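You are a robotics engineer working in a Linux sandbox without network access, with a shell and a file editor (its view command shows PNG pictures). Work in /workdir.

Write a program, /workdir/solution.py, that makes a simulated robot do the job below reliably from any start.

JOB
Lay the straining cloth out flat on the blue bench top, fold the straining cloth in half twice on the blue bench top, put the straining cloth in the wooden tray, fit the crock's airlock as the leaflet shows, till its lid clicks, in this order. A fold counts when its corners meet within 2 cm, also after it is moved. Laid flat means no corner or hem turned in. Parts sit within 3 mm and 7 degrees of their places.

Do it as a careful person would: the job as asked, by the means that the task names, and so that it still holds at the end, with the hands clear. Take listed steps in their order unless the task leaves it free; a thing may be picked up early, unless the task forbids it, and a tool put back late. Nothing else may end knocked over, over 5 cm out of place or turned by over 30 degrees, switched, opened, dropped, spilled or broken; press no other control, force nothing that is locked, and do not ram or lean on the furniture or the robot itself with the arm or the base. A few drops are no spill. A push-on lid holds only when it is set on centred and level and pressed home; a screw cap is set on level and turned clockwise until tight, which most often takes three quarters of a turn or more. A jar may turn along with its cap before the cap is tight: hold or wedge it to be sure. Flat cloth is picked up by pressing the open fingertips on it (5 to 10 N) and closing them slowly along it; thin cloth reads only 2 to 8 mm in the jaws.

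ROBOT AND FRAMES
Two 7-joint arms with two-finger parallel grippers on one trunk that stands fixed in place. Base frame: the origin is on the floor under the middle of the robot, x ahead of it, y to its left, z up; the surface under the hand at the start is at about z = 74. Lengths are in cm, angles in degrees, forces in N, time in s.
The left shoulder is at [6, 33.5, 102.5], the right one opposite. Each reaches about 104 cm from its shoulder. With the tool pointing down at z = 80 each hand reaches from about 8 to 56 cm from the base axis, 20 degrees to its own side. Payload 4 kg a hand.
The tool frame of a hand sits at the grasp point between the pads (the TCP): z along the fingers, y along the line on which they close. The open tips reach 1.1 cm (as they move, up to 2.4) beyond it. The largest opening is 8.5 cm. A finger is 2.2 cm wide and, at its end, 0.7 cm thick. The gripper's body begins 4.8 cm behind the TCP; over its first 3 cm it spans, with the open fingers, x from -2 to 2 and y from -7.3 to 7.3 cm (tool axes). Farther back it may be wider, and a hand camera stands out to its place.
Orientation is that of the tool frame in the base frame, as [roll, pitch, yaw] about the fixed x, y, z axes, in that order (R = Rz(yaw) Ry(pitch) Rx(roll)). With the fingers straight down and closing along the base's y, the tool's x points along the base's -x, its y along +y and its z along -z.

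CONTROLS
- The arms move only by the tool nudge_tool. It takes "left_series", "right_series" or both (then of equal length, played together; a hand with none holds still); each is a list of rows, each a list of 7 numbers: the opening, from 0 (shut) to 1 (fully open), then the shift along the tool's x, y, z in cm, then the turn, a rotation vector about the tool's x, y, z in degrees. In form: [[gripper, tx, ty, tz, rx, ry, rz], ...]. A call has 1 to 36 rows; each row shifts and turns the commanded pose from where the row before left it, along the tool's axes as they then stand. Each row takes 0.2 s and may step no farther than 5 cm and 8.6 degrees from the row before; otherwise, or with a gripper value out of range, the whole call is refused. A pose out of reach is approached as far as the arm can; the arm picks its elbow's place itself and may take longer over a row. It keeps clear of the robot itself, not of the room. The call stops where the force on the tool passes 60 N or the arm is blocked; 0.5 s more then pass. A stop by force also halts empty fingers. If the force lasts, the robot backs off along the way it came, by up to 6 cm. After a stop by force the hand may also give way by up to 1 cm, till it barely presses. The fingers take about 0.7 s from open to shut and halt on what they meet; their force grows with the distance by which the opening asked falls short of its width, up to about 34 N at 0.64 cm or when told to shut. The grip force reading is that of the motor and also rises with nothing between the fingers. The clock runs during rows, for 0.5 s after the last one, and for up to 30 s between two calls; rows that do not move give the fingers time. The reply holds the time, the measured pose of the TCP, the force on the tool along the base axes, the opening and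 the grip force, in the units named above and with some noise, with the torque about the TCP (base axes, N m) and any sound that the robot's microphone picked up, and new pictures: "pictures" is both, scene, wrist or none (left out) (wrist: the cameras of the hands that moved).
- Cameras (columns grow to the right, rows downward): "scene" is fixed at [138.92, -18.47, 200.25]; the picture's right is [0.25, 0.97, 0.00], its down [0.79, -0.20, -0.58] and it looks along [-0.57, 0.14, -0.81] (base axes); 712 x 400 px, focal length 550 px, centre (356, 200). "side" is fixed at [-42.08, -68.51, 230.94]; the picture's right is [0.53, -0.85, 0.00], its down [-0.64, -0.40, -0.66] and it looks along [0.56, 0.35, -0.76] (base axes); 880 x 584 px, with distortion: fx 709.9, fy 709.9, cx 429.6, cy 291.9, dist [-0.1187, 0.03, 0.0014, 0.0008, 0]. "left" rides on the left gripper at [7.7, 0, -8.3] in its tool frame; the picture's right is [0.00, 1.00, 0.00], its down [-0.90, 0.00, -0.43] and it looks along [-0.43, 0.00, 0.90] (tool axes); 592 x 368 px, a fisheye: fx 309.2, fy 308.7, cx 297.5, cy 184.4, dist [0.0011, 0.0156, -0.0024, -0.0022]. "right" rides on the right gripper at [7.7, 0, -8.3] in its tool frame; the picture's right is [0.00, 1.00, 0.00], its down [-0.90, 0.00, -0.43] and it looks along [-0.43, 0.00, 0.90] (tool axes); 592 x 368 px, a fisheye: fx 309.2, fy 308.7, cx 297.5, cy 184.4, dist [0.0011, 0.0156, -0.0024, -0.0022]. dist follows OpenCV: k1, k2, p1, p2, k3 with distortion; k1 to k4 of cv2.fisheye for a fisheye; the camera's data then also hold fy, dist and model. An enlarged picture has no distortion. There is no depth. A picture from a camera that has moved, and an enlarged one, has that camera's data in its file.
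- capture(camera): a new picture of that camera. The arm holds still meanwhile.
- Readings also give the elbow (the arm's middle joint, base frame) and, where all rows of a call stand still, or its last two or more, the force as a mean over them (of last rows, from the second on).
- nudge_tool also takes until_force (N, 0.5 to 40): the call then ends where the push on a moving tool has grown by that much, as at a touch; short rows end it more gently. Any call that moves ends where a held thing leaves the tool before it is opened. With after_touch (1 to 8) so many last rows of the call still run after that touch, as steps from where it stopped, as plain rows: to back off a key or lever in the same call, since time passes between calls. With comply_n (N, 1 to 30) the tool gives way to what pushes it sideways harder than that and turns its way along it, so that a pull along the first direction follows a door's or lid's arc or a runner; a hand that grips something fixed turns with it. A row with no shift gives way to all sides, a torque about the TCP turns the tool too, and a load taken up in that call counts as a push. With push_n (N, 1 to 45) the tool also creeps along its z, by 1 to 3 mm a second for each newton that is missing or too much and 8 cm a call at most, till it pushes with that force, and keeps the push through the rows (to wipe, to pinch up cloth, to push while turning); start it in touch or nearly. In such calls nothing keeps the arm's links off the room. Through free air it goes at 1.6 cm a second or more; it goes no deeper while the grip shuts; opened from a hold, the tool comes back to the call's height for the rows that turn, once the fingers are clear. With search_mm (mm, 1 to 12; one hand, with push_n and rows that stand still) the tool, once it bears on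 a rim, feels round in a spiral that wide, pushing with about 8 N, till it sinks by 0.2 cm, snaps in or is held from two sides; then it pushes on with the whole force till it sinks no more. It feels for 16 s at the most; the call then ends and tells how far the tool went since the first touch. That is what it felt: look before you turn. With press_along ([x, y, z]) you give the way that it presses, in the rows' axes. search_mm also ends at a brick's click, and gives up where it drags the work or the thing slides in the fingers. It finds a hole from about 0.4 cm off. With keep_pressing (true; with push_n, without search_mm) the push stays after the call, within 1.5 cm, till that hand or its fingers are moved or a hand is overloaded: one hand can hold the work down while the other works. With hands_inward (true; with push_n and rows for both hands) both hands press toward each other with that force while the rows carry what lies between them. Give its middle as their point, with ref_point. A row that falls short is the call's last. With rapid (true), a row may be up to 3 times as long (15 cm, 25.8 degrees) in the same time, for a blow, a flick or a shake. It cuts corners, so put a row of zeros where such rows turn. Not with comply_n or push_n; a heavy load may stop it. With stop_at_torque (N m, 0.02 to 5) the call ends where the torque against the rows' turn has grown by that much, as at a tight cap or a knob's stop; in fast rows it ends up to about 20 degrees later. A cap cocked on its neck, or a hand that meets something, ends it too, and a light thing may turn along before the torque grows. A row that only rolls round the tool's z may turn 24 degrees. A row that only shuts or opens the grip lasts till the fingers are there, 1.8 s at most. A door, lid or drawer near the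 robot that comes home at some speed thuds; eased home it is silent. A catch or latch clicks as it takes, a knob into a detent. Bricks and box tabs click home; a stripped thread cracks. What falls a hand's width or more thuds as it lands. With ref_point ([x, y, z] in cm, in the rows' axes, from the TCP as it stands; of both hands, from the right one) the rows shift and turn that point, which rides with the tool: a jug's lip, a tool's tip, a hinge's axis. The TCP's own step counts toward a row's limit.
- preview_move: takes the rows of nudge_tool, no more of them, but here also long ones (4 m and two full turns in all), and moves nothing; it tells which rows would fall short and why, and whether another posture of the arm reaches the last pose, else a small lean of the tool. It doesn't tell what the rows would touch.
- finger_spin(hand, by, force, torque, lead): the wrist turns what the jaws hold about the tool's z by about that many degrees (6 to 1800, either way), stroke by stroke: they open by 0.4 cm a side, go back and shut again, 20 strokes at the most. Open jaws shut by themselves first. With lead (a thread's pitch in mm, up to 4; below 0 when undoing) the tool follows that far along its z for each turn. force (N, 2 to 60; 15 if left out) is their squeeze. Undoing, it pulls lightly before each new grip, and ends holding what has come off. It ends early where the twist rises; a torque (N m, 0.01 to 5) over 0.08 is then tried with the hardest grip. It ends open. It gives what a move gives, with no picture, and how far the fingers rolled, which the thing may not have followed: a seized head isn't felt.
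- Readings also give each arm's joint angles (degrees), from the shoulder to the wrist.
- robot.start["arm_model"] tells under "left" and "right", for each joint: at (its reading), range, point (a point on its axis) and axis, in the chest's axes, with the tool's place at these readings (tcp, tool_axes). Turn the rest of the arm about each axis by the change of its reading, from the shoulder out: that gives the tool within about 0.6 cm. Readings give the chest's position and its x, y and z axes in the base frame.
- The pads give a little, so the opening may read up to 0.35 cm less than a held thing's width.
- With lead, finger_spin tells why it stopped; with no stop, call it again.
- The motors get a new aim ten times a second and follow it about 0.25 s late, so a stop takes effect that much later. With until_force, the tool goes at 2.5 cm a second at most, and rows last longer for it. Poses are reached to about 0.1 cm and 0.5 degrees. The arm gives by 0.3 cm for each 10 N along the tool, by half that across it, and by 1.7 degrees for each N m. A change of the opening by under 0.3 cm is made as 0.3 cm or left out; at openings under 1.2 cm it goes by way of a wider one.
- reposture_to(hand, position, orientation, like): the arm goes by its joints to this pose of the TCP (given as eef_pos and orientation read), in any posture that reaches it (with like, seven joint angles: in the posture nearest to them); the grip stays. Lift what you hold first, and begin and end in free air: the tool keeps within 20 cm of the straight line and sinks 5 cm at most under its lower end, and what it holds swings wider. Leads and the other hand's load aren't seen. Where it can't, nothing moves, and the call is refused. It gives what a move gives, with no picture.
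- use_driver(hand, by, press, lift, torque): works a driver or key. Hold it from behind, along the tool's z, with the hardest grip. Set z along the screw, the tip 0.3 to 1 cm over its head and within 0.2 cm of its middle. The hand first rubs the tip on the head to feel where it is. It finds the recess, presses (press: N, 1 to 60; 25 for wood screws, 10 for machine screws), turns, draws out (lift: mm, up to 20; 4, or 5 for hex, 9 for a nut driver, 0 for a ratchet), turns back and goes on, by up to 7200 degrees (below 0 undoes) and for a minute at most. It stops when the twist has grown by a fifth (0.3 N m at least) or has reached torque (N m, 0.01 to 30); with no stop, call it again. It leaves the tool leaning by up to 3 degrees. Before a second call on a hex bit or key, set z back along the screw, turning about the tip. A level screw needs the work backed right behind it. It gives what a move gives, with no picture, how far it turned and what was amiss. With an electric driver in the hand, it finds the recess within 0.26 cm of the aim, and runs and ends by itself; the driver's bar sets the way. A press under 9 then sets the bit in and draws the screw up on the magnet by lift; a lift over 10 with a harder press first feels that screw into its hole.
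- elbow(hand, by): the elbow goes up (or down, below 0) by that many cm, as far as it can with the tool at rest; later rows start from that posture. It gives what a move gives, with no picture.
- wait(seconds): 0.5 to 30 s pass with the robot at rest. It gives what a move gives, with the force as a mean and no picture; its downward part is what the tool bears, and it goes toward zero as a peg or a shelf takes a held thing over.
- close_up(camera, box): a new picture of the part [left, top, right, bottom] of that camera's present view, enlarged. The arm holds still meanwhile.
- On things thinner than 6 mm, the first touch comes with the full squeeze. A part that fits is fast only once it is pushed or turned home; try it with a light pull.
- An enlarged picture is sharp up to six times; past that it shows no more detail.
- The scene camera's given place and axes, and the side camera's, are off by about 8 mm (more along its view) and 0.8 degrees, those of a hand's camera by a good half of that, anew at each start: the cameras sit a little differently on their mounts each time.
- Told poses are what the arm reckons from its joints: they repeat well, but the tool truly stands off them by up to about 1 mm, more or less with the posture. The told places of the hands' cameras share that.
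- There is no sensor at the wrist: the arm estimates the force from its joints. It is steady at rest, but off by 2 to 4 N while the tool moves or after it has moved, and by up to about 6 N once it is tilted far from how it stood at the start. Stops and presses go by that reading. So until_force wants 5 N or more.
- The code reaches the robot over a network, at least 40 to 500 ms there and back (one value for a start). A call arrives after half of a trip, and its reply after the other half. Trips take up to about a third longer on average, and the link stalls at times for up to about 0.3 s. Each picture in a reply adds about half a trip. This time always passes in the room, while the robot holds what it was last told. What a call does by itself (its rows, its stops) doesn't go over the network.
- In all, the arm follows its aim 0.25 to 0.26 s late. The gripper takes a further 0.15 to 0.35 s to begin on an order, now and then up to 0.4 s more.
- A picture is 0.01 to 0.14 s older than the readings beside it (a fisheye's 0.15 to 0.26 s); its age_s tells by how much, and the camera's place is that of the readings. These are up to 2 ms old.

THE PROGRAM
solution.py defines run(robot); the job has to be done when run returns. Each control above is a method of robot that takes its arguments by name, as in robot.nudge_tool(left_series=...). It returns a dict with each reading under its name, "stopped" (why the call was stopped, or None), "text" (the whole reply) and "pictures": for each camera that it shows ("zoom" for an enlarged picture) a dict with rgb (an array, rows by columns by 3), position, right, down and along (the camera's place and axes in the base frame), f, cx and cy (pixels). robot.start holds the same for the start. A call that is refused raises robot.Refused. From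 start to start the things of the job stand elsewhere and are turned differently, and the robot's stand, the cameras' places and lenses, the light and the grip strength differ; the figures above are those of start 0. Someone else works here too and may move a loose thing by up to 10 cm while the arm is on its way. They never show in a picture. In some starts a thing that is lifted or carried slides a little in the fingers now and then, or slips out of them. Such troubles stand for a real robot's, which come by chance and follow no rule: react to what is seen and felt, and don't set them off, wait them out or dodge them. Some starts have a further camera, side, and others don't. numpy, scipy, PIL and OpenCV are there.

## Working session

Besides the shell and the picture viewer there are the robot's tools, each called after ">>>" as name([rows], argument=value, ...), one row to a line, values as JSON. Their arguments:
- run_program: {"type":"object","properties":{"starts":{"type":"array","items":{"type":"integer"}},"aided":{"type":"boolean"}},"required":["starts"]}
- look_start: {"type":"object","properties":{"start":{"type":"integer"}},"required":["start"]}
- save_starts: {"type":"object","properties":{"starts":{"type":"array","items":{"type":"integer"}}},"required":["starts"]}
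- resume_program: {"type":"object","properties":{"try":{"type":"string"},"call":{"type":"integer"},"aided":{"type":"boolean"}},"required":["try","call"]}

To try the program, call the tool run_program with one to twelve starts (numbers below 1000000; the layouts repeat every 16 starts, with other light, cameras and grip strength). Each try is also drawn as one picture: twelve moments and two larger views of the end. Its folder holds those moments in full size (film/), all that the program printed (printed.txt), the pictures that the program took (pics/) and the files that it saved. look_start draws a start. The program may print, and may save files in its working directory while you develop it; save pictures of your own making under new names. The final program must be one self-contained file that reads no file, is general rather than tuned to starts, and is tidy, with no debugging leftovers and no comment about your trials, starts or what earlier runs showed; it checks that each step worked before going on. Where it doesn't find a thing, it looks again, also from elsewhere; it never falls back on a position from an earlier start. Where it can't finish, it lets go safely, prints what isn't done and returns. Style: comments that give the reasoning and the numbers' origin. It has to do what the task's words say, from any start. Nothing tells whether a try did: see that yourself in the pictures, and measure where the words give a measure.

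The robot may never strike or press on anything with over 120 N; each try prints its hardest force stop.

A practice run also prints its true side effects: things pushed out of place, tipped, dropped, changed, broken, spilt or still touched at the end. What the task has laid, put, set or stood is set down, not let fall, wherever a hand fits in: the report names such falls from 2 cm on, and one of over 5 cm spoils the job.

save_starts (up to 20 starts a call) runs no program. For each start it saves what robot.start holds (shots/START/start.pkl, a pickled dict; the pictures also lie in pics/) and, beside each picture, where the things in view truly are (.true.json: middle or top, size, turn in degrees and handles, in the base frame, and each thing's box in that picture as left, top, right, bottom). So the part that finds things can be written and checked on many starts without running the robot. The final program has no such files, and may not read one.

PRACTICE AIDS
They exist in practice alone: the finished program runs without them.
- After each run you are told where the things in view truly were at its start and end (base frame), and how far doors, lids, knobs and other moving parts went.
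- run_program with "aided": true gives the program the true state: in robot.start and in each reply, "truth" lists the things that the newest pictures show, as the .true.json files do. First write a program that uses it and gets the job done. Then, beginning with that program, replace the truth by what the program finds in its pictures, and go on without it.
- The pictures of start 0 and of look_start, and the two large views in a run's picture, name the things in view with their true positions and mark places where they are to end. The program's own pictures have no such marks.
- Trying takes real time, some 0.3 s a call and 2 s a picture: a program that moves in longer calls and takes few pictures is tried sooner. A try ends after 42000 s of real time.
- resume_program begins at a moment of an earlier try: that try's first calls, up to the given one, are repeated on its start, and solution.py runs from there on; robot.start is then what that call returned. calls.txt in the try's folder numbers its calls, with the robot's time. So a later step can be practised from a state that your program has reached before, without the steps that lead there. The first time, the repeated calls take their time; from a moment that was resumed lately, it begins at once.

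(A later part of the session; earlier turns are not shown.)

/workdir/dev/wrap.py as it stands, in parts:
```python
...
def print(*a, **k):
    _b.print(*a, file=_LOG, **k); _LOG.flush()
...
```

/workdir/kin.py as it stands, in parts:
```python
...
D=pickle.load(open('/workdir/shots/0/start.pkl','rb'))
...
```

View /workdir/v/a.png

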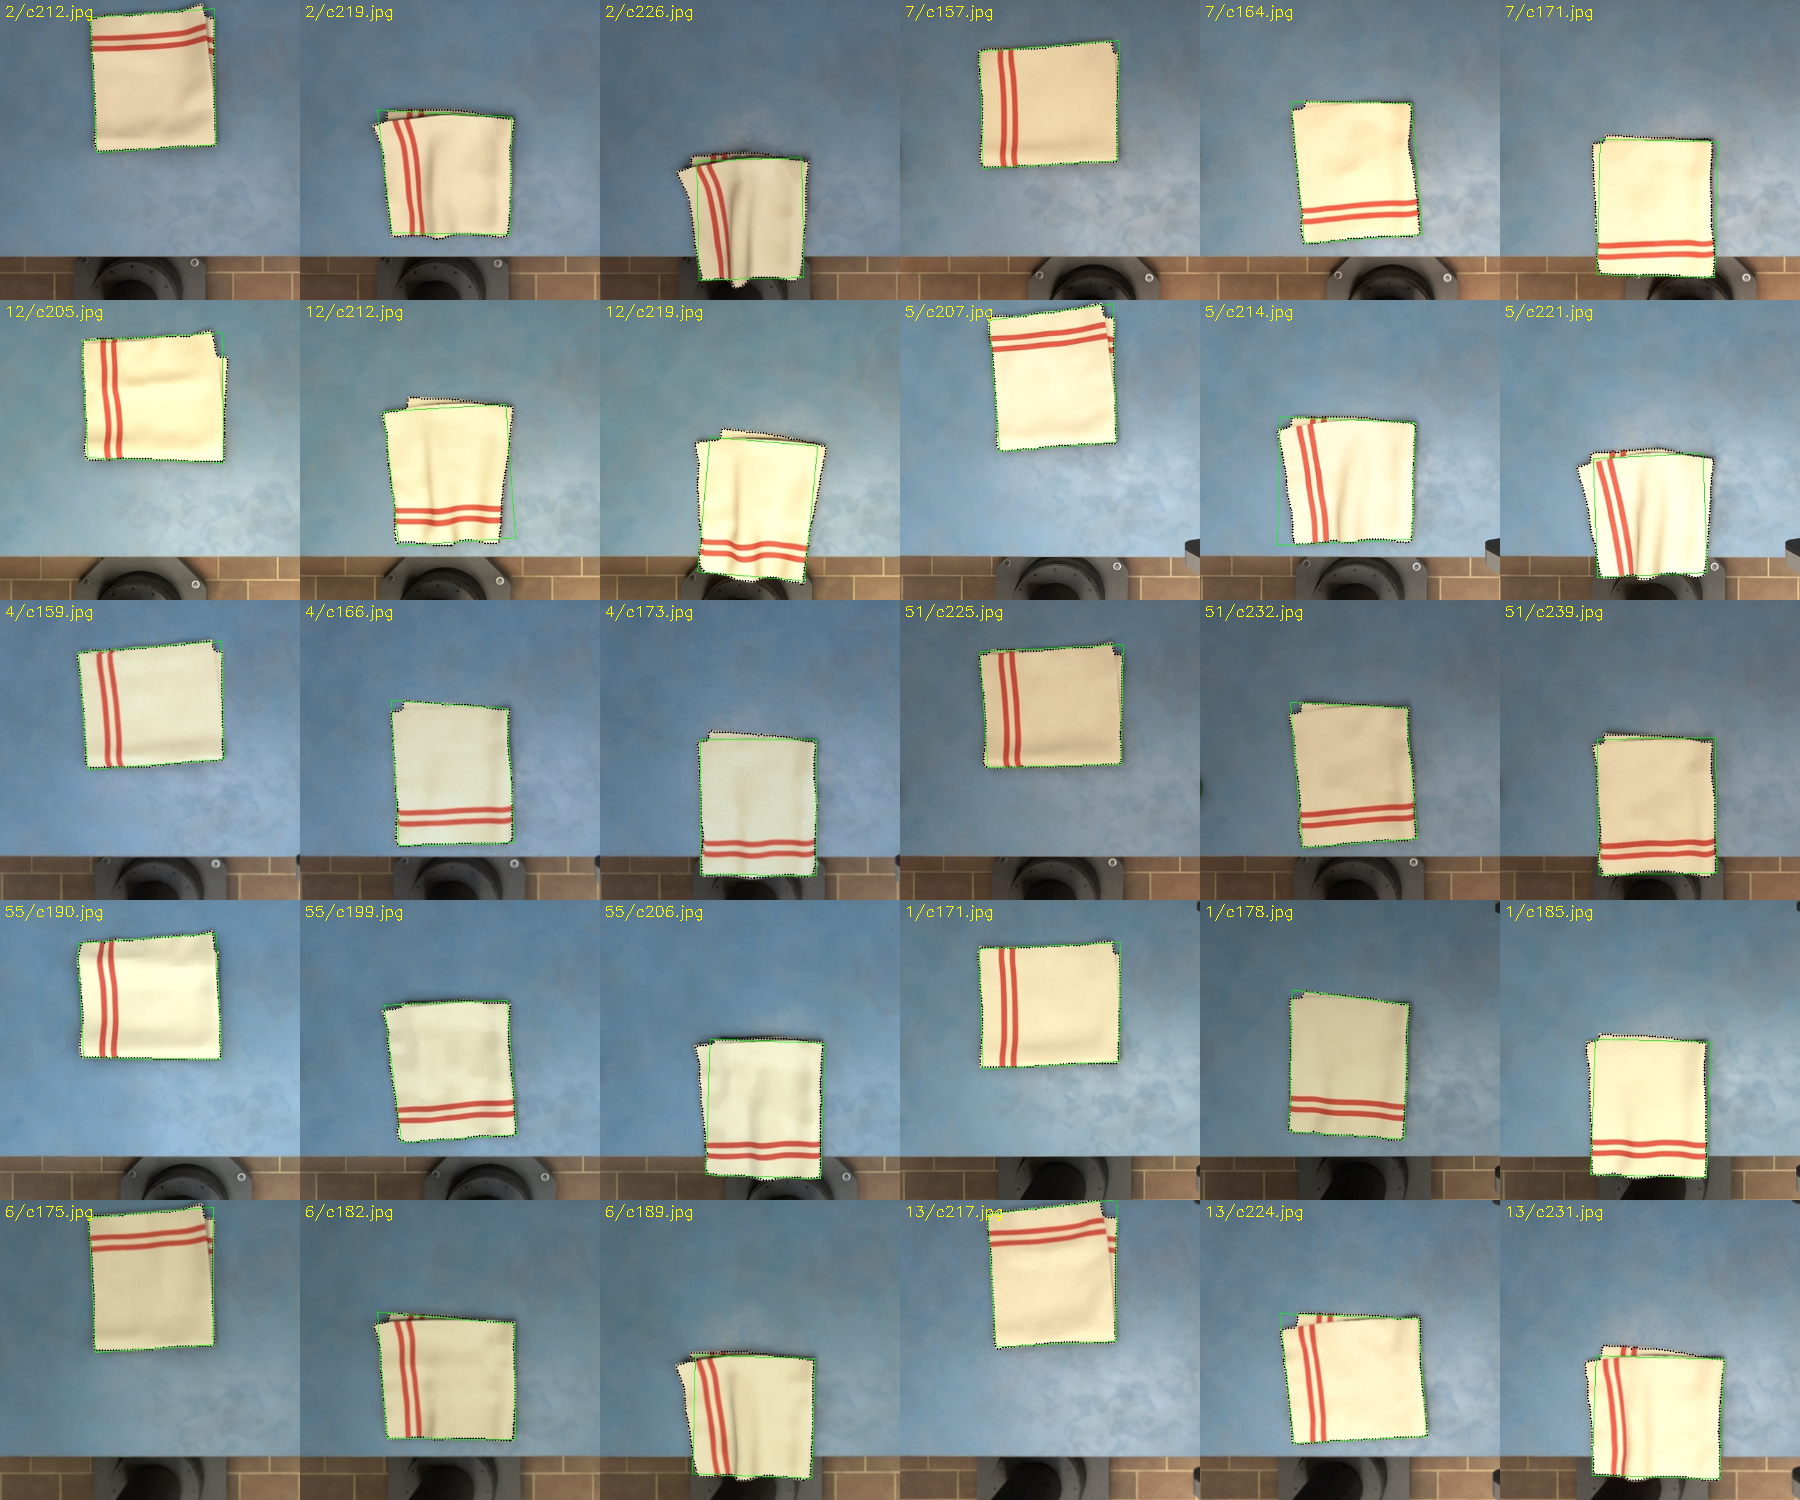

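```bash
cd /workdir; ls runs | cut -d_ -f1 | uniq | tr '\n' ' '; grep -l 'reshuffle' runs/*/log.txt; for f in runs/01[5-9]_*/log.txt runs/02*/log.txt; do python3 - "$f" <<'EOF'
import sys,re
L=open(sys.argv[1]).read().split('\n'); out=[]; w=''; last=None
for l in L:
    if l.startswith('  #'):
        w=l; k=[x for x in ('pinch_pass','face_pass','reshuffle','turn_back','lay_down','fold') if x in l.split('|')[0]]
        if k and k[0]!=last: out.append({'pinch_pass':'P','face_pass':'F','reshuffle':'R','turn_back':'t','lay_down':'ld','fold':'FOLD'}[k[0]]); last=k[0]
    if l.startswith('SEEN open') and 'lay_flat' in w and 'see_front' not in w: out.append(l.split()[2]+('h' if 'None' in l else '')); last=None
    if l.startswith('Starting over'): out.append('|RESTART|')
s=' '.join(out)
if 'h' in s: print(sys.argv[1][5:-8],s)
EOF
done; grep -E '^  #(204|205|222|223|238|239|254|269|270|287|288) ' runs/021_start14/log.txt | cut -c1-220
```

```text
002 003 004 005 006 007 008 009 010 011 012 013 014 015 016 017 018 019 020 021 runs/015_start10/log.txt
runs/015_start5/log.txt
runs/015_start8/log.txt
runs/016_start17/log.txt
runs/016_start27/log.txt
runs/016_start29/log.txt
runs/017_start39/log.txt
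runs/020_start14/log.txt
runs/020_start55/log.txt
runs/020_start7/log.txt
runs/021_start12/log.txt
015_start1 0.31h P ld 0.31h P 0.81 F ld
015_start10 0.25h P 0.62 P 0.84 F 0.78 P 0.70 P 0.85 P 0.80 R 0.21h P 0.42h P 0.34h P 0.57
015_start11 0.28h P 0.63 0.55 P 0.71 F ld
015_start2 |RESTART| ld 0.29h P 0.69 P 0.83 F 1.02 F
015_start3 0.23h P 0.61 0.62 P 0.80 F 1.02 FOLD
015_start4 0.28h P 0.67 F ld 0.51 P 0.78 F 1.02 FOLD |RESTART| ld 0.55 P 0.61 P 0.81
015_start5 0.32h P 0.69 0.54 P ld 0.53 P 0.57 0.59 R 0.21h R 0.24h R 0.22h P 0.42h P 0.60
015_start6 0.28h P 0.70 0.64 P 0.68 P 0.76 P ld 0.26h P 0.54 0.48h P 0.82 P 0.72 P 0.74 P 0.69 P
015_start7 0.23h P 0.61 P 0.80 F ld 0.79 P 0.78 F ld
015_start8 0.27h P 0.62 0.63 P 0.77 P 0.75 P 0.71 P 0.71 P 0.73 R 0.26h P 0.35h P 0.89 F ld
016_start16 0.22h P 0.43h P 0.68 P 0.74 P 0.65 P 0.67 P 0.58 P 0.77 P 0.86 F 1.01 FOLD |RESTART| ld
016_start17 0.31h P 0.77 P 0.51 P 0.51 P 0.57 P 0.66 P 0.64 R 0.21h P 0.16h P 0.31h P 0.41h P 0.49 P 0.68 P 0.71 P 0.75 F
016_start18 0.29h P 0.79 P 0.86 F 1.01 FOLD |RESTART| ld |RESTART| |RESTART|
016_start22 0.28h P 0.47 P 0.77 F 1.00 FOLD
016_start25 0.24h P 0.62 P 0.64 P 0.72 P 0.59 P 0.67 P 0.67 P 0.77 P 0.73 P 0.75 P 0.78 F 1.02 F 1.02 FOLD
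016_start27 0.27h P 0.69 P 0.59 P 0.53 P 0.69 P 0.73 P 0.74 P 0.76 F ld 0.47 P 0.76 F ld 0.54 P 0.76 F ld 0.50 R
016_start29 0.26h P 0.57 P 0.74 P 0.77 P 0.69 P ld 0.70 P ld 0.69 P 0.76 F 1.01 FOLD |RESTART| ld 0.27h P 0.22h R 0.23h R
016_start31 0.30h P 0.70 P 0.64 P 0.85 F 1.01 FOLD |RESTART| ld |RESTART| |RESTART|
017_start32 0.22h P 0.52 P 0.53 P 0.62 F 0.87 P 0.92 ld 0.89 ld 0.73 ld 0.53 P 0.95 F
017_start33 0.30h P 0.86 ld 0.86 ld 0.71 ld 0.53 P 0.95 ld 0.86 ld 0.68 ld 0.50 P 0.97
017_start34 0.29h P 0.67 F 0.89 P 0.96 F 1.01 FOLD
017_start35 0.23h P 0.64 F 1.00 FOLD |RESTART| ld |RESTART| |RESTART|
017_start36 0.28h P 0.64 F 0.85 P 0.86 F 1.01 F 1.01 F 1.01 FOLD |RESTART| ld 0.54 P 0.36h P 0.54 P
017_start37 0.32h P 0.74 ld 0.83 P 0.89 ld 0.77 P 0.96 F 1.01 FOLD |RESTART| ld 0.52 P 0.97 ld 0.88
017_start39 0.23h P 0.57 P 0.84 F 1.01 FOLD |RESTART| ld 0.27h P ld 0.23h R 0.22h P 0.21h P 0.58 ld 0.58 P 0.57 P
017_start41 0.24h P 0.72 ld 0.88 ld 0.74 ld 0.57 P 0.99 ld 0.87 ld 0.68 ld 0.45 P
017_start43 0.27h P 0.55 P 0.73 F 1.01 FOLD |RESTART| ld 0.25h P ld 0.23h P ld 0.23h P ld 0.21h P 0.69 F 1.01
017_start44 0.30h P 0.67 F 0.79 P 0.89 F 1.02 ld 0.92 ld 0.83 P 0.85 F 1.02
017_start45 0.26h P 0.63 ld 0.79 P 0.84 F 0.89 F 1.01 FOLD |RESTART| ld 0.27h P 0.38h P 0.35h P 0.57 P
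017_start47 0.30h P 0.69 ld 0.82 P 0.70 F 1.00 FOLD |RESTART| ld 0.49 P 0.50 P 0.38h P
020_start0 0.22h P 0.49 P 0.64 F 0.93 F 1.01 FOLD
020_start11 0.28h P 0.77 F 1.00 FOLD
020_start12 0.30h P 0.68 F 0.90 F 1.01 t 1.01 FOLD
020_start14 0.24h P 0.54 P 0.69 F 0.94 F 1.01 FOLD R |RESTART| ld 0.14h P ld 0.17h P
020_start2 0.29h P 0.65 P 0.79 F 1.02 FOLD |RESTART| ld 0.26h P 0.50 P 0.84 F 1.00 FOLD
020_start3 0.23h P 0.55 P 0.67 F 0.89 P 0.87 F 1.01 FOLD
020_start4 0.28h P 0.82 F 1.01 FOLD
020_start5 0.32h P 0.69 F 0.80 P 0.96 F 1.01 FOLD
020_start51 0.23h P 0.59 F 0.98 F 1.01 FOLD
020_start55 0.23h P 0.68 F 1.01 FOLD R |RESTART| ld 0.14h P ld 0.17h P 0.48 P 0.53 P 0.76 F
020_start7 0.23h P 0.52 P 0.60 F 0.83 P 0.87 F 1.01 FOLD |RESTART| ld 0.36h R 0.20h R 0.22h P 0.21h P 0.32h P
020_start9 0.24h P 0.58 F 0.87 P 0.86 F 1.02 FOLD
021_start1 0.31h P 0.79 F 1.01 t 1.01 FOLD
021_start12 0.30h P 0.74 F 0.97 F 1.02 FOLD R |RESTART| ld |RESTART| |RESTART|
021_start13 0.26h P 0.61 F 0.78 P 0.97 F 1.02 FOLD
021_start14 0.23h P 0.58 F 0.88 F 1.01 FOLD |RESTART| ld 0.27h P 0.19h P 0.20h P 0.26h P 0.23h P 0.28h P 0.32h P ld
021_start2 0.29h P 0.73 F 0.90 P 1.00 F 1.02 FOLD
021_start4 0.28h P 0.81 F 1.01 FOLD
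021_start5 0.32h P 0.70 F 0.81 P 0.86 F 1.01 FOLD
021_start51 0.23h P 0.58 P 0.65 F 0.88 P 0.85 F 1.01 FOLD
021_start55 0.23h P 0.64 F 0.90 F 1.02 FOLD
021_start6 0.28h P 0.59 P 0.83 F 1.02 FOLD
021_start7 0.23h P 0.86 F 1.02 FOLD
021_start9 0.24h P 0.54 P 0.64 F 0.72 P 0.85 F 1.01 FOLD
  #204 t409.8 pinch<pinch_pass<lay_flat | l p[68.9, -18.0, 77.0] F[4, -2, 4] g0.65/15 J[26, 67, -17, 58, -4, 25, 34] | r p[58.1, -21.7, 76.9] F[4, 1, 4] g0.29/8 J[13, 44, 3, 125, 10, -25, -7]
  #205 t413.3 squeeze<pinch<pinch_pass | l p[68.9, -18.0, 77.1] F[2, -3, 0] g0.43/41 J[26, 67, -17, 58, -4, 25, 34] | r p[58.0, -21.8, 76.9] F[3, 2, 6] g0.23/40 J[12, 44, 3, 125, 11, -24, -7]
  #222 t451.1 pinch<pinch_pass<lay_flat | l p[82.0, -22.1, 76.8] F[3, -1, 6] g0.92/39 J[38, 83, 3, 24, 8, 28, -15] | r p[69.4, -22.2, 76.8] F[2, -4, 4] g0.40/7 J[26, 53, 16, 111, -3, -26, -18]
  #223 t453.8 squeeze<pinch<pinch_pass | r p[69.4, -22.2, 76.8] F[2, -3, 0] g0.29/41 J[26, 53, 17, 111, -3, -26, -18]
  #238 t489.6 pinch<pinch_pass<lay_flat | l p[74.6, -10.1, 76.8] F[4, -3, 5] g0.43/9 J[7, 77, -37, 50, -7, 34, 70] | r p[79.8, -35.1, 76.7] F[4, -3, 4] g0.23/40 J[-9, 60, -7, 68, -6, 28, 26]
  #239 t492.4 squeeze<pinch<pinch_pass | l p[74.6, -10.1, 76.9] F[2, -2, 2] g0.36/40 J[6, 77, -38, 50, -7, 34, 71]
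  #254 t528.4 pinch<pinch_pass<lay_flat | l p[78.8, -11.0, 76.7] F[4, -1, 5] g0.59/20 J[12, 76, -30, 50, -9, 24, 56] | r p[80.2, -36.4, 76.5] F[3, 0, 4] g0.23/40 J[-11, 59, -12, 90, -15, -14, 25]
  #269 t564.8 pinch<pinch_pass<lay_flat | l p[80.5, -9.5, 76.9] F[4, -2, 5] g0.40/40 J[17, 71, -20, 56, -6, 12, 34] | r p[84.3, -22.2, 76.8] F[3, 1, 3] g0.40/11 J[16, 67, 11, 50, 2, 41, -30]
  #270 t567.5 squeeze<pinch<pinch_pass | r p[84.3, -22.2, 76.8] F[3, 1, 2] g0.32/41 J[16, 67, 11, 50, 2, 41, -30]
  #287 t605.7 pinch<pinch_pass<lay_flat | l p[82.6, -19.5, 76.8] F[4, -1, 6] g1.04/39 J[37, 80, 4, 30, 5, 24, -11] | r p[71.4, -28.5, 76.7] F[1, 1, 5] g0.52/5 J[-10, 53, -14, 86, -8, 20, 42]
  #288 t608.4 squeeze<pinch<pinch_pass | r p[71.4, -28.5, 76.7] F[1, 0, 1] g0.40/40 J[-10, 53, -14, 86, -8, 20, 42]
```

```bash
cd /workdir; cat > t36.py <<'EOF'
import sys,re,glob,ast,numpy as np
rows=[]
for f in sorted(sum((glob.glob('runs/%s_*/log.txt'%r) for r in sys.argv[1:]),[])):
    L=open(f).read().split('\n'); before=None; cur=None; w=''; lastmove=''
    for l in L:
        if l.startswith('  #') and ' t' in l and '| l p' in l and '| r p' in l: lastmove=l
        if l.startswith('PEEK taut'):
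            ps=[np.array(ast.literal_eval(x)) for x in re.findall(r'[lr] p(\[.*?\])',lastmove)]; gs=re.findall(r' g([\d.]+)/',lastmove)
            cur=(before,round(abs(ps[0][1]-ps[1][1]),1),gs)
        if l.startswith('SEEN open'):
            o=float(l.split()[2])
            if cur: rows.append((cur[1],cur[2],cur[0],o,f[5:-8])); cur=None
            before=o
for r in sorted(rows): print(*r)
EOF
python3 t36.py 017 020 021
```

```text
10.4 ['0.40', '0.23'] 0.27 0.19 021_start14
10.7 ['0.35', '0.23'] 0.17 0.48 020_start55
13.0 ['0.28', '0.68'] 0.21 0.32 020_start7
13.5 ['0.40', '0.32'] 0.23 0.28 021_start14
13.7 ['0.29', '0.20'] 0.35 0.57 017_start45
14.0 ['0.24', '0.24'] 0.36 0.54 017_start36
14.3 ['0.23', '0.40'] 0.26 0.5 020_start2
15.0 ['0.44', '0.20'] 0.27 0.38 017_start45
15.4 ['0.36', '0.23'] 0.23 0.58 021_start14
15.4 ['0.36', '0.40'] 0.24 0.54 020_start14
16.5 ['0.36', '0.24'] 0.22 0.52 017_start32
17.1 ['0.24', '0.28'] 0.58 0.57 017_start39
17.6 ['0.40', '0.43'] 0.28 0.32 021_start14
18.0 ['0.28', '0.32'] 0.22 0.21 017_start39
18.9 ['0.24', '0.24'] 0.54 0.64 021_start9
21.0 ['0.36', '0.32'] 0.49 0.64 020_start0
21.2 ['0.29', '0.31'] 0.3 0.68 020_start12
21.3 ['0.22', '0.36'] 0.3 0.67 017_start44
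21.5 ['0.24', '0.29'] 0.3 0.69 017_start47
21.6 ['0.24', '0.28'] 0.21 0.58 017_start39
22.0 ['0.47', '0.32'] 0.24 0.72 017_start41
22.3 ['0.41', '0.29'] 0.24 0.58 020_start9
22.3 ['0.46', '0.34'] 0.21 0.69 017_start43
22.4 ['0.28', '0.28'] 0.23 0.55 020_start3
22.4 ['0.41', '0.29'] 0.24 0.54 021_start9
22.6 ['0.29', '0.29'] 0.3 0.74 021_start12
22.6 ['0.32', '0.32'] 0.52 0.53 017_start32
22.8 ['0.24', '0.40'] 0.52 0.6 020_start7
23.3 ['0.36', '0.36'] 0.22 0.49 020_start0
23.4 ['0.32', '0.20'] 0.53 0.76 020_start55
23.5 ['0.23', '0.36'] 0.54 0.69 020_start14
23.6 ['0.27', '0.30'] 0.27 0.55 017_start43
23.7 ['0.23', '0.23'] 0.5 0.97 017_start33
23.8 ['0.22', '0.22'] 0.28 0.77 020_start11
23.8 ['0.28', '0.20'] 0.53 0.95 017_start32
23.9 ['0.27', '0.23'] 0.3 0.86 017_start33
24.0 ['0.24', '0.24'] 0.29 0.67 017_start34
24.1 ['0.24', '0.20'] 0.79 0.84 017_start45
24.3 ['0.88', '0.29'] 0.19 0.2 021_start14
24.4 ['0.23', '0.33'] 0.32 0.74 017_start37
24.4 ['0.24', '0.28'] 0.32 0.69 020_start5
24.5 ['0.29', '0.20'] 0.83 0.89 017_start37
24.5 ['0.29', '0.23'] 0.77 0.96 017_start37
24.6 ['0.44', '0.36'] 0.23 0.64 017_start35
24.8 ['0.44', '0.40'] 0.23 0.59 020_start51
24.9 ['0.24', '0.32'] 0.26 0.61 021_start13
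25.0 ['0.25', '0.35'] 0.28 0.59 021_start6
25.1 ['0.25', '0.22'] 0.57 0.99 017_start41
25.4 ['0.24', '0.35'] 0.26 0.63 017_start45
25.5 ['0.21', '0.23'] 0.29 0.73 021_start2
25.7 ['0.24', '0.20'] 0.32 0.7 021_start5
25.8 ['0.20', '0.24'] 0.83 0.87 020_start7
25.8 ['0.23', '0.23'] 0.52 0.97 017_start37
26.0 ['0.24', '0.20'] 0.87 0.92 017_start32
26.0 ['0.27', '0.21'] 0.53 0.95 017_start33
26.0 ['1.08', '0.32'] 0.23 0.58 021_start51
26.1 ['0.21', '0.23'] 0.29 0.65 020_start2
26.1 ['0.21', '0.25'] 0.88 0.85 021_start51
26.1 ['0.43', '0.29'] 0.48 0.53 020_start55
26.2 ['0.22', '0.22'] 0.83 0.85 017_start44
26.2 ['0.36', '0.23'] 0.5 0.84 020_start2
26.2 ['0.49', '0.29'] 0.23 0.68 020_start55
26.3 ['0.20', '0.24'] 0.53 0.62 017_start32
26.3 ['0.36', '0.28'] 0.23 0.57 017_start39
26.3 ['0.44', '0.20'] 0.23 0.52 020_start7
26.7 ['0.49', '0.23'] 0.26 0.23 021_start14
26.8 ['0.35', '0.23'] 0.23 0.64 021_start55
26.8 ['0.35', '0.29'] 0.38 0.35 017_start45
27.0 ['0.24', '0.32'] 0.57 0.84 017_start39
27.2 ['0.32', '0.28'] 0.55 0.67 020_start3
27.3 ['0.23', '0.23'] 0.65 0.79 020_start2
27.6 ['0.29', '0.21'] 0.58 0.65 021_start51
27.9 ['0.32', '0.24'] 0.31 0.79 021_start1
28.0 ['0.36', '0.29'] 0.2 0.26 021_start14
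28.1 ['0.21', '0.24'] 0.89 0.87 020_start3
28.5 ['0.84', '0.24'] 0.23 0.86 021_start7
28.8 ['0.29', '0.33'] 0.28 0.64 017_start36
29.1 ['0.36', '0.16'] 0.22 0.21 020_start7
29.2 ['0.24', '0.19'] 0.28 0.81 021_start4
29.3 ['0.24', '0.19'] 0.28 0.82 020_start4
29.8 ['0.23', '0.42'] 0.55 0.73 017_start43
29.8 ['0.44', '0.20'] 0.5 0.38 017_start47
30.3 ['0.20', '0.24'] 0.85 0.86 017_start36
30.4 ['0.21', '0.23'] 0.9 1.0 021_start2
30.7 ['0.44', '1.12'] 0.49 0.5 017_start47
30.8 ['0.19', '0.24'] 0.87 0.86 020_start9
30.8 ['0.24', '0.24'] 0.72 0.85 021_start9
30.9 ['0.24', '0.20'] 0.82 0.7 017_start47
31.2 ['0.25', '0.20'] 0.59 0.83 021_start6
31.4 ['0.20', '0.24'] 0.78 0.97 021_start13
31.4 ['0.20', '0.24'] 0.8 0.96 020_start5
31.4 ['0.40', '0.29'] 0.54 0.36 017_start36
31.9 ['0.19', '0.24'] 0.89 0.96 017_start34
31.9 ['0.20', '0.24'] 0.81 0.86 021_start5
33.2 ['0.22', '0.25'] 0.79 0.89 017_start44
```

```bash
cd /workdir; cat > t37.py <<'EOF'
# fold 1: top minus bottom corner for each side, error of the far estimate, and the check's numbers
import re,sys,ast,numpy as np
from scipy.spatial.distance import pdist
np.set_printoptions(precision=1,suppress=True,linewidth=250,sign=' ',floatmode='fixed')
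def tr(l):
    m=re.search(r'TRUE (\[\[.*?\]\])',l); return np.array(ast.literal_eval(m.group(1))) if m else None
run=sys.argv[1]; A=[]
for s in sys.argv[2:]:
    L=open('runs/%s_start%s/log.txt'%(run,s)).read().split('\n'); far={}; o=None
    for i,l in enumerate(L):
        if l.startswith('  #'): w=l
        C=tr(l)
        if l.startswith('PEEK faced') and 'face_pass' not in w and C is not None:
            o=None
            if np.sort(pdist(C))[0]>8:
                k=np.argsort(C[:,0]); o=np.r_[k[:2][np.argsort(-C[k[:2],1])],k[2:][np.argsort(-C[k[2:],1])]]
        if l.startswith('FAR'): far[l.split()[1]]=np.array(re.search(r'\[(.*?)\]',l).group(1).split(),float)
        if l.startswith('PEEK free') and o is not None and 'fold' in w and C is not None: D=C[o]
        if l.startswith('MISSES') and o is not None:
            e=[(D[k]-D[k+2])*(1,sg,1) for k,sg in((0,1),(1,-1))]; fe=[(far[h]-D[k+2,:2])*(1,sg) for k,h,sg in((0,'left',1),(1,'right',-1))]
            print('%3s'%s,'L',e[0],'R',e[1],'farerr',*fe,'%.1f'%max(map(np.linalg.norm,e)),l); A.append(np.r_[e[0],e[1],fe[0],fe[1]])
np.set_printoptions(precision=2); print(np.mean(A,0)); print(np.std(A,0))
EOF
python3 t37.py 021 2 7 12 9 14 5 4 51 55 1 6 13; cat mock2.py | head -120
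```

```text
  2 L [ 0.2 -0.6  0.1] R [-0.9  0.5  0.0] farerr [ 0.0  0.4] [-0.3  0.2] 1.0 MISSES [0.92 0.48 1.   1.04] [0.4  0.37]
  7 L [ 0.5 -0.6  0.1] R [-0.1 -0.0  0.1] farerr [ 0.3 -0.1] [-0.0  0.2] 0.8 MISSES [0.38 1.1  0.18 0.94] [0.36 0.19]
 12 L [ 0.2  0.0  0.2] R [ 0.3 -0.1  0.2] farerr [-0.3  0.3] [ 0.2  0.2] 0.4 MISSES [0.48 1.15 0.14 1.3 ] [0.43 0.1 ]
  9 L [ 0.2 -0.5  0.1] R [-0.7  0.4  0.8] farerr [ 0.2  0.4] [-0.0  0.1] 1.1 MISSES [0.5  0.55 1.04 0.86] [0.37 0.34]
 14 L [ 0.2 -0.2  0.2] R [ 0.1  0.1  0.2] farerr [-0.1  0.0] [-0.0  0.3] 0.3 MISSES [0.4  0.8  0.01 0.88] [0.33 0.26]
  5 L [-0.3  0.0  1.1] R [-0.6 -0.4  1.1] farerr [-0.3  0.2] [-0.1  0.2] 1.3 MISSES [ 0.64 -0.01  0.24  0.2 ] [0.24 0.35]
  4 L [-0.2  0.1  0.1] R [ 0.2 -0.6  0.1] farerr [ 0.3  0.1] [ 0.2  0.2] 0.6 MISSES [0.4  0.89 0.4  1.02] [0.18 0.29]
 51 L [-0.1 -0.1  0.2] R [ 0.4 -0.3  0.1] farerr [ 0.3  0.2] [ 0.1  0.4] 0.5 MISSES [ 0.28  0.77 -0.05  0.9 ] [0.82 0.21]
 55 L [ 0.1  0.2  0.1] R [ 0.9 -0.3  0.2] farerr [ 0.6 -0.2] [ 0.0  0.3] 1.0 MISSES [0.4  0.24 0.1  0.99] [0.52 0.71]
  1 L [ 0.4 -0.6  0.2] R [ 0.0  0.2  0.1] farerr [ 0.4  0.2] [ 0.0  0.1] 0.7 MISSES [0.31 0.99 0.41 1.26] [0.11 0.05]
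  6 L [-0.8  0.3  0.2] R [-0.1  0.1  0.1] farerr [ 0.3  0.0] [-0.1  0.3] 0.9 MISSES [1.04 0.73 0.66 0.41] [0.77 0.3 ]
 13 L [ 0.4 -0.2  0.3] R [-0.2  0.1  0.1] farerr [ 0.6 -0.0] [ 0.0  0.3] 0.5 MISSES [0.68 0.46 0.49 0.79] [0.46 0.26]
[ 0.07 -0.18  0.24 -0.06 -0.03  0.26  0.20  0.14  0.00  0.25]
[ 0.35  0.31  0.27  0.48  0.31  0.32  0.29  0.18  0.14  0.08]
import sys,pickle,json,types,collections
from dv import *
import kin,t4,builtins
import dv; G=dv.__dict__
G["peek"]=G["oblique"]=G["note"]=G["wrists"]=G["_cloth"]=lambda *a:None; G["corner_near"]=lambda p,g,*a:g
NAMES={'crock':'cider crock','ring':'green neck ring','lid':'red airlock lid','block':'drilled block','bung':'rubber bung','cup':'airlock cup','float':'yellow float'}
LIM=np.array([175,126,175,141,175,117,175])
def where():
    f=sys._getframe(2); n=[]
    while f and f.f_code.co_name!='run':
        if f.f_code.co_name not in('play','go','go_warily','aim','<lambda>','g'): n.append(f.f_code.co_name)
        f=f.f_back
    return n[0] if n else 'run'
class Mock:
    class Refused(Exception): pass
    def __init__(s,i):
        s.T=pickle.load(open('/tmp/layouts.pkl','rb'))[i]; s.start=pickle.load(open('shots/%d/start.pkl'%i,'rb')); s.st=dict(s.start,stopped=None,text='snap'); s.bad=collections.defaultdict(float); s.times=collections.defaultdict(float)
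        s.q={h:np.array(s.start[h+'_joint angles']) for h in HANDS}; tb=s.T['blue bench top_top']['top']; s.bench=Bench(tb[0]-34.8,tb[1]-62.8,tb[1]+62.8)
        s.things={n:np.array(s.T[m]['centre'][:2]) for n,m in NAMES.items()}; s.solid=0.3; s.site=None; s.name=None; s.lane=0; s.lanes=[]
    def flag(s,k,v):
        if v>0: s.bad[k]=max(s.bad[k],round(float(v),1))
    def nudge_tool(s,**k):
        json.dumps(k); w=where(); hs=[h for h in HANDS if h+'_series' in k]; n=len(k[hs[0]+'_series']); assert 0<n<=36
        if w=='insert' and 'until_force' in k: pass
        cur={h:Way(np.array(s.st[h+'_eef_pos']),Rot.from_euler('xyz',s.st[h+'_orientation'],degrees=True).as_matrix(),s.st[h+'_finger_gap']) for h in HANDS}
        s.st['stopped']=None
        if w=='pinch_pass' and 'until_force' in k: n=max(1,n-3); s.st['stopped']='touch'
        for j in range(n):
            for h in hs:
                r=k[h+'_series'][j]; assert 0<=r[0]<=1 and np.linalg.norm(r[1:4])<=5 and np.linalg.norm(r[4:])<=8.6,r
                c=cur[h]; cur[h]=c=Way(c.p+c.R@r[1:4],c.R@Rot.from_rotvec(r[4:],degrees=True).as_matrix(),r[0]*8.5)
                q0=s.q[h]; s.q[h]=t4.ik(h,q0,c.p,c.R); e=distance(kin.fk(h,s.q[h])[0],c.p)*3
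                s.flag((w,h,'ik'),e-1); s.flag((w,h,'jump'),abs(s.q[h]-q0).max()-45)
                for a in range(7): s.flag((w,h,'j%d'%(a+1)),abs(s.q[h][a])-LIM[a])
                if s.site and s.site.tray and w not in('insert','seat_home','push'):
                    s.flag((w,h,'things'),0.7-clearance(c,posts_of({a:b for a,b in s.site.things.items() if a!=s.name})))
                    if os.environ.get('G') and clearance(c,posts_of({a:b for a,b in s.site.things.items() if a!=s.name}))<0.7:
                        C,r=hand_balls(c); gs=[(min(clearance(c,posts_of({a:b})) for _ in [0]),a) for a,b in s.site.things.items() if a!=s.name]; g,a=min(gs)
                        builtins.print('%.0f'%s.st['time'],w,h,j,n,a,round(g,1),'thing',(s.site.things[a]-(s.bench.edge,s.bench.left-62.8)).round(1),'tip',(c.p+2.4*c.R[:,2]-(s.bench.edge,s.bench.left-62.8,74)).round(1),'z',c.R[:,2].round(2))
                    if w!='move_tray': s.flag((w,h,'tray'),0.2-clearance(c,tray_posts(s.site.tray)))
                    if os.environ.get('T') and w!='move_tray' and clearance(c,tray_posts(s.site.tray))<0.2:
                        C,r=hand_balls(c); Pp=np.array(tray_posts(s.site.tray)); d=np.hypot(np.maximum(0,distance(C[:,None,:2],Pp[None,:,:2])-1.2),np.maximum(0,C[:,None,2]-TRAY_TOP))-r[:,None]; b=d.min(1).argmin()
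                        builtins.print(w,h,'ball',b,(C[b]-np.r_[s.site.tray.centre,TRAY_TOP]).round(1),r[b],d.min().round(1))
                C,r=hand_balls(c); C,r=C[[3,4,8,9]+list(range(10,18))],r[[3,4,8,9]+list(range(10,18))]
                dx,dz=s.bench.edge-C[:,0],C[:,2]-TOP
                s.flag((w,h,'bench'),0.1-(np.where((dx>0)&(dz>0),np.hypot(dx,dz),np.maximum(dx,dz))-r).min())
                gg=np.where((dx>0)&(dz>0),np.hypot(dx,dz),np.maximum(dx,dz))-r
                if os.environ.get('B') and gg.min()<0.1: builtins.print(w,h,j,n,'ball',gg.argmin(),gg.min().round(1),(c.p+2.4*c.R[:,2]-(s.bench.edge,0,74)).round(1),(C[gg.argmin()]-(s.bench.edge,0,74)).round(1))
                P=kin.fk(h,s.q[h])[2]; s.flag((w,h,'wall'),P[3:,1].max()+3-s.bench.left)
                s.flag((w,h,'trunk'),16-np.hypot(*P[5,:2]))
            s.flag((w,'hands'),1-arms_apart(arm_balls('left',cur['left']),arm_balls('right',cur['right'])))
        for h in hs:
            s.st[h+'_eef_pos']=list(cur[h].p); s.st[h+'_orientation']=list(Rot.from_matrix(cur[h].R).as_euler('xyz',degrees=True)); s.st[h+'_joint angles']=list(s.q[h])
            solid={'move_tray':0.75}.get(w,0.3) if s.name is None else width_of(PARTS[s.name])
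            s.st[h+'_finger_gap']=max(solid,cur[h].gap); s.st[h+'_gripper_force']=22
        if os.environ.get('V'): builtins.print('%-16s'%w,*['%s %s p%s ey%.0f'%(h[0],s.q[h].round().astype(int).tolist(),cur[h].p.round().astype(int).tolist(),kin.fk(h,s.q[h])[2][3,1]) for h in hs])
        dt=n*0.2+0.75; s.st['time']+=dt; s.times[w]+=dt; assert s.st['time']<1200,s.out[:5]; return dict(s.st)
    def reposture_to(s,hand,position,orientation,like):
        s.flag(('reposture',hand,str(s.q[hand].round())),1); s.q[hand]=kin.ik(hand,like,np.array(position),downward(),40)[0]
        s.st[hand+'_eef_pos']=position; s.st[hand+'_orientation']=orientation; s.st[hand+'_joint angles']=list(s.q[hand]); return dict(s.st)
    def elbow(s,hand,by):
        s.q[hand]=t4.elbow_up(hand,s.q[hand]); s.st[hand+'_joint angles']=list(s.q[hand]); s.st['time']+=2; s.times['elbow']+=2; return dict(s.st)
    def capture(s,camera): s.st['time']+=0.6; return s.start
    def close_up(s,camera,box): s.st['time']+=0.6; return {'pictures':{'zoom':s.start['pictures'][camera]}}
class FakeCloth:
    def __init__(s,centre,size,angle=0,open=1,gaps=(0,0,0,0)):
        s.centre=np.array(centre,float); s.size=np.array(size,float); s.angle=angle; s.open=open; s.gaps=np.array(gaps,float); s.mask=np.zeros((2,2),bool); s.points=np.zeros((2,2,2)); s.plan=s
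        s.corners=s.centre+spun(np.array([(-1,1),(-1,-1),(1,-1),(1,1)])*s.size/2,angle)
        s.rim=np.concatenate([np.linspace(s.corners[k-1],s.corners[k],100) for k in range(4)])
    def at(s,m,p): return (abs(spun(p-s.centre,-s.angle))<s.size/2).all(-1)*1.0
    def outline(s,sizes):
        c=s.corners.copy(); tips=np.array([p+unit(s.centre-p)*g for p,g in zip(c,s.gaps)]); return Outline(c,s.angle,s.size,tips,s.gaps,0)
    def front(s,depth): return s.outline(0)
    def hem_ends(s): return [(s.centre+(3,8),np.array([0,1.])),(s.centre+(-2,-8),np.array([0,-1.]))]
def trial(i,deep):
    M=Mock(i); b=M.bench; e=b.edge; t=M.T['wooden tray_top']; tray=Tray(np.array(t['top'][:2]),wrap(t['yaw'],90),np.array([26.5,26.5]))
    heap=FakeCloth(M.T['straining cloth']['centre'][:2],(17,19),0,0.24)
    G['find_bench']=lambda p:b; G['find_tray']=lambda p,_:M.site.tray if M.site else tray; G['edge_near']=lambda *a:e
    G['find_things']=lambda p,b,known=(),skip=():{a:c for a,c in M.things.items() if a not in skip}
    Eyes.calibrate=lambda s,h:s.plain[h][1:]
    Site.cloth_in=lambda s,*a:(setattr(M,'site',s),M.cloth)[1]; M.cloth=heap
    D,W=(LENGTH,WIDTH) if deep else (WIDTH,LENGTH)
    def seq(lane):
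        yield FakeCloth((e+22,lane),(D,W),10,0.6,(9,2,4,12))
        yield FakeCloth((e+22,lane),(W,D),-5,0.7,(2,9,12,4))
        yield FakeCloth((e+22,lane),(D,W),-5,0.8,(3,3,9,9))
        yield FakeCloth((e+22,lane),(D,W),4,0.9,(1,1,3,3))
        yield FakeCloth((e+D/2+1.5,lane),(D,W),0,1,(1.3,1.3,1.3,1.3))
        yield FakeCloth((e+D/2+1.5,lane),(D,W))
    def hook(name,after,before=None):
        f=getattr(ClothWork,name+'0',getattr(ClothWork,name)); setattr(ClothWork,name+'0',f)
        def g(s,*a,**k):
            r=f(s,*a,**k); after(s,r,*a); return r
        g.__name__=name; setattr(ClothWork,name,g)
    def chosen(s,r,*a):
        M.lanes.append('%d/%d'%(round(s.lane-b.left+62.8),s.dip)); M.lane=s.lane
        if not hasattr(M,'seq'): M.seq=seq(s.lane)
    def nxt(s,r,*a): M.cloth=next(M.seq)
    def slid(s,r,spots,pivot,target,turn):
        c=M.cloth; size,ang=c.size,c.angle+turn
        if abs(ang)>45: size,ang=size[::-1],wrap(ang,90)
        M.cloth=FakeCloth(target+spun(c.centre-pivot,turn),size,ang,c.open,c.gaps)
    def let(s,r,*a):
        if sys._getframe(2).f_code.co_name=='fold':
            c=M.cloth; M.cloth=FakeCloth(c.centre-(PULL,0)+spun((c.size[0]/4,0),c.angle),c.size*(0.5,1),c.angle)
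    hook('turn_back',lambda s,r,o,k:k==3 and nxt(s,r)); hook('choose_lane',chosen); hook('pinch_pass',nxt); hook('face_pass',nxt); hook('slide',slid); hook('let_go_of_faces',let)
    ClothWork.check_in_tray=lambda *a:None
    def locate(s,guess,edges,reach,rise=0,axis=UP,**k):
        s.eyes.enlarged('left',guess,4); return Circle(guess,axis,0.2 if guess[2]<82 and abs(M.axes[M.name][2])<0.5 else 0.9)
    Airlock.locate=locate
    rng=np.random.default_rng(i); M.axes={n:UP for n in PARTS}
    if M.T['airlock cup']['tilt']>45: M.axes['cup']=np.r_[heading(-6) if i==2 else unit(M.things['float']-M.things['cup']),0]
    if os.environ.get('FALL'):
        for n in ('bung','cup','float','lid'): M.axes[n]=np.r_[heading(rng.uniform(0,360)),0]
    G['lying']=lambda plan,name:(np.r_[M.things[name],plan.z],M.axes[name]*(1 if name in('cup','bung') else rng.choice([-1,1])))
    G['upside_down']=lambda p,c,name:M.axes[name][2]<-0.5
    t0=getattr(Airlock,'t0',Airlock.shift_part); Airlock.t0=t0
    def g(s,name,middle,axis,R0,xy,R1):
        r=t0(s,name,middle,axis,R0,xy,R1); M.axes[name]=R1@R0.T@M.axes[name]; M.things[name]=xy; return r
    Airlock.shift_part=g
```

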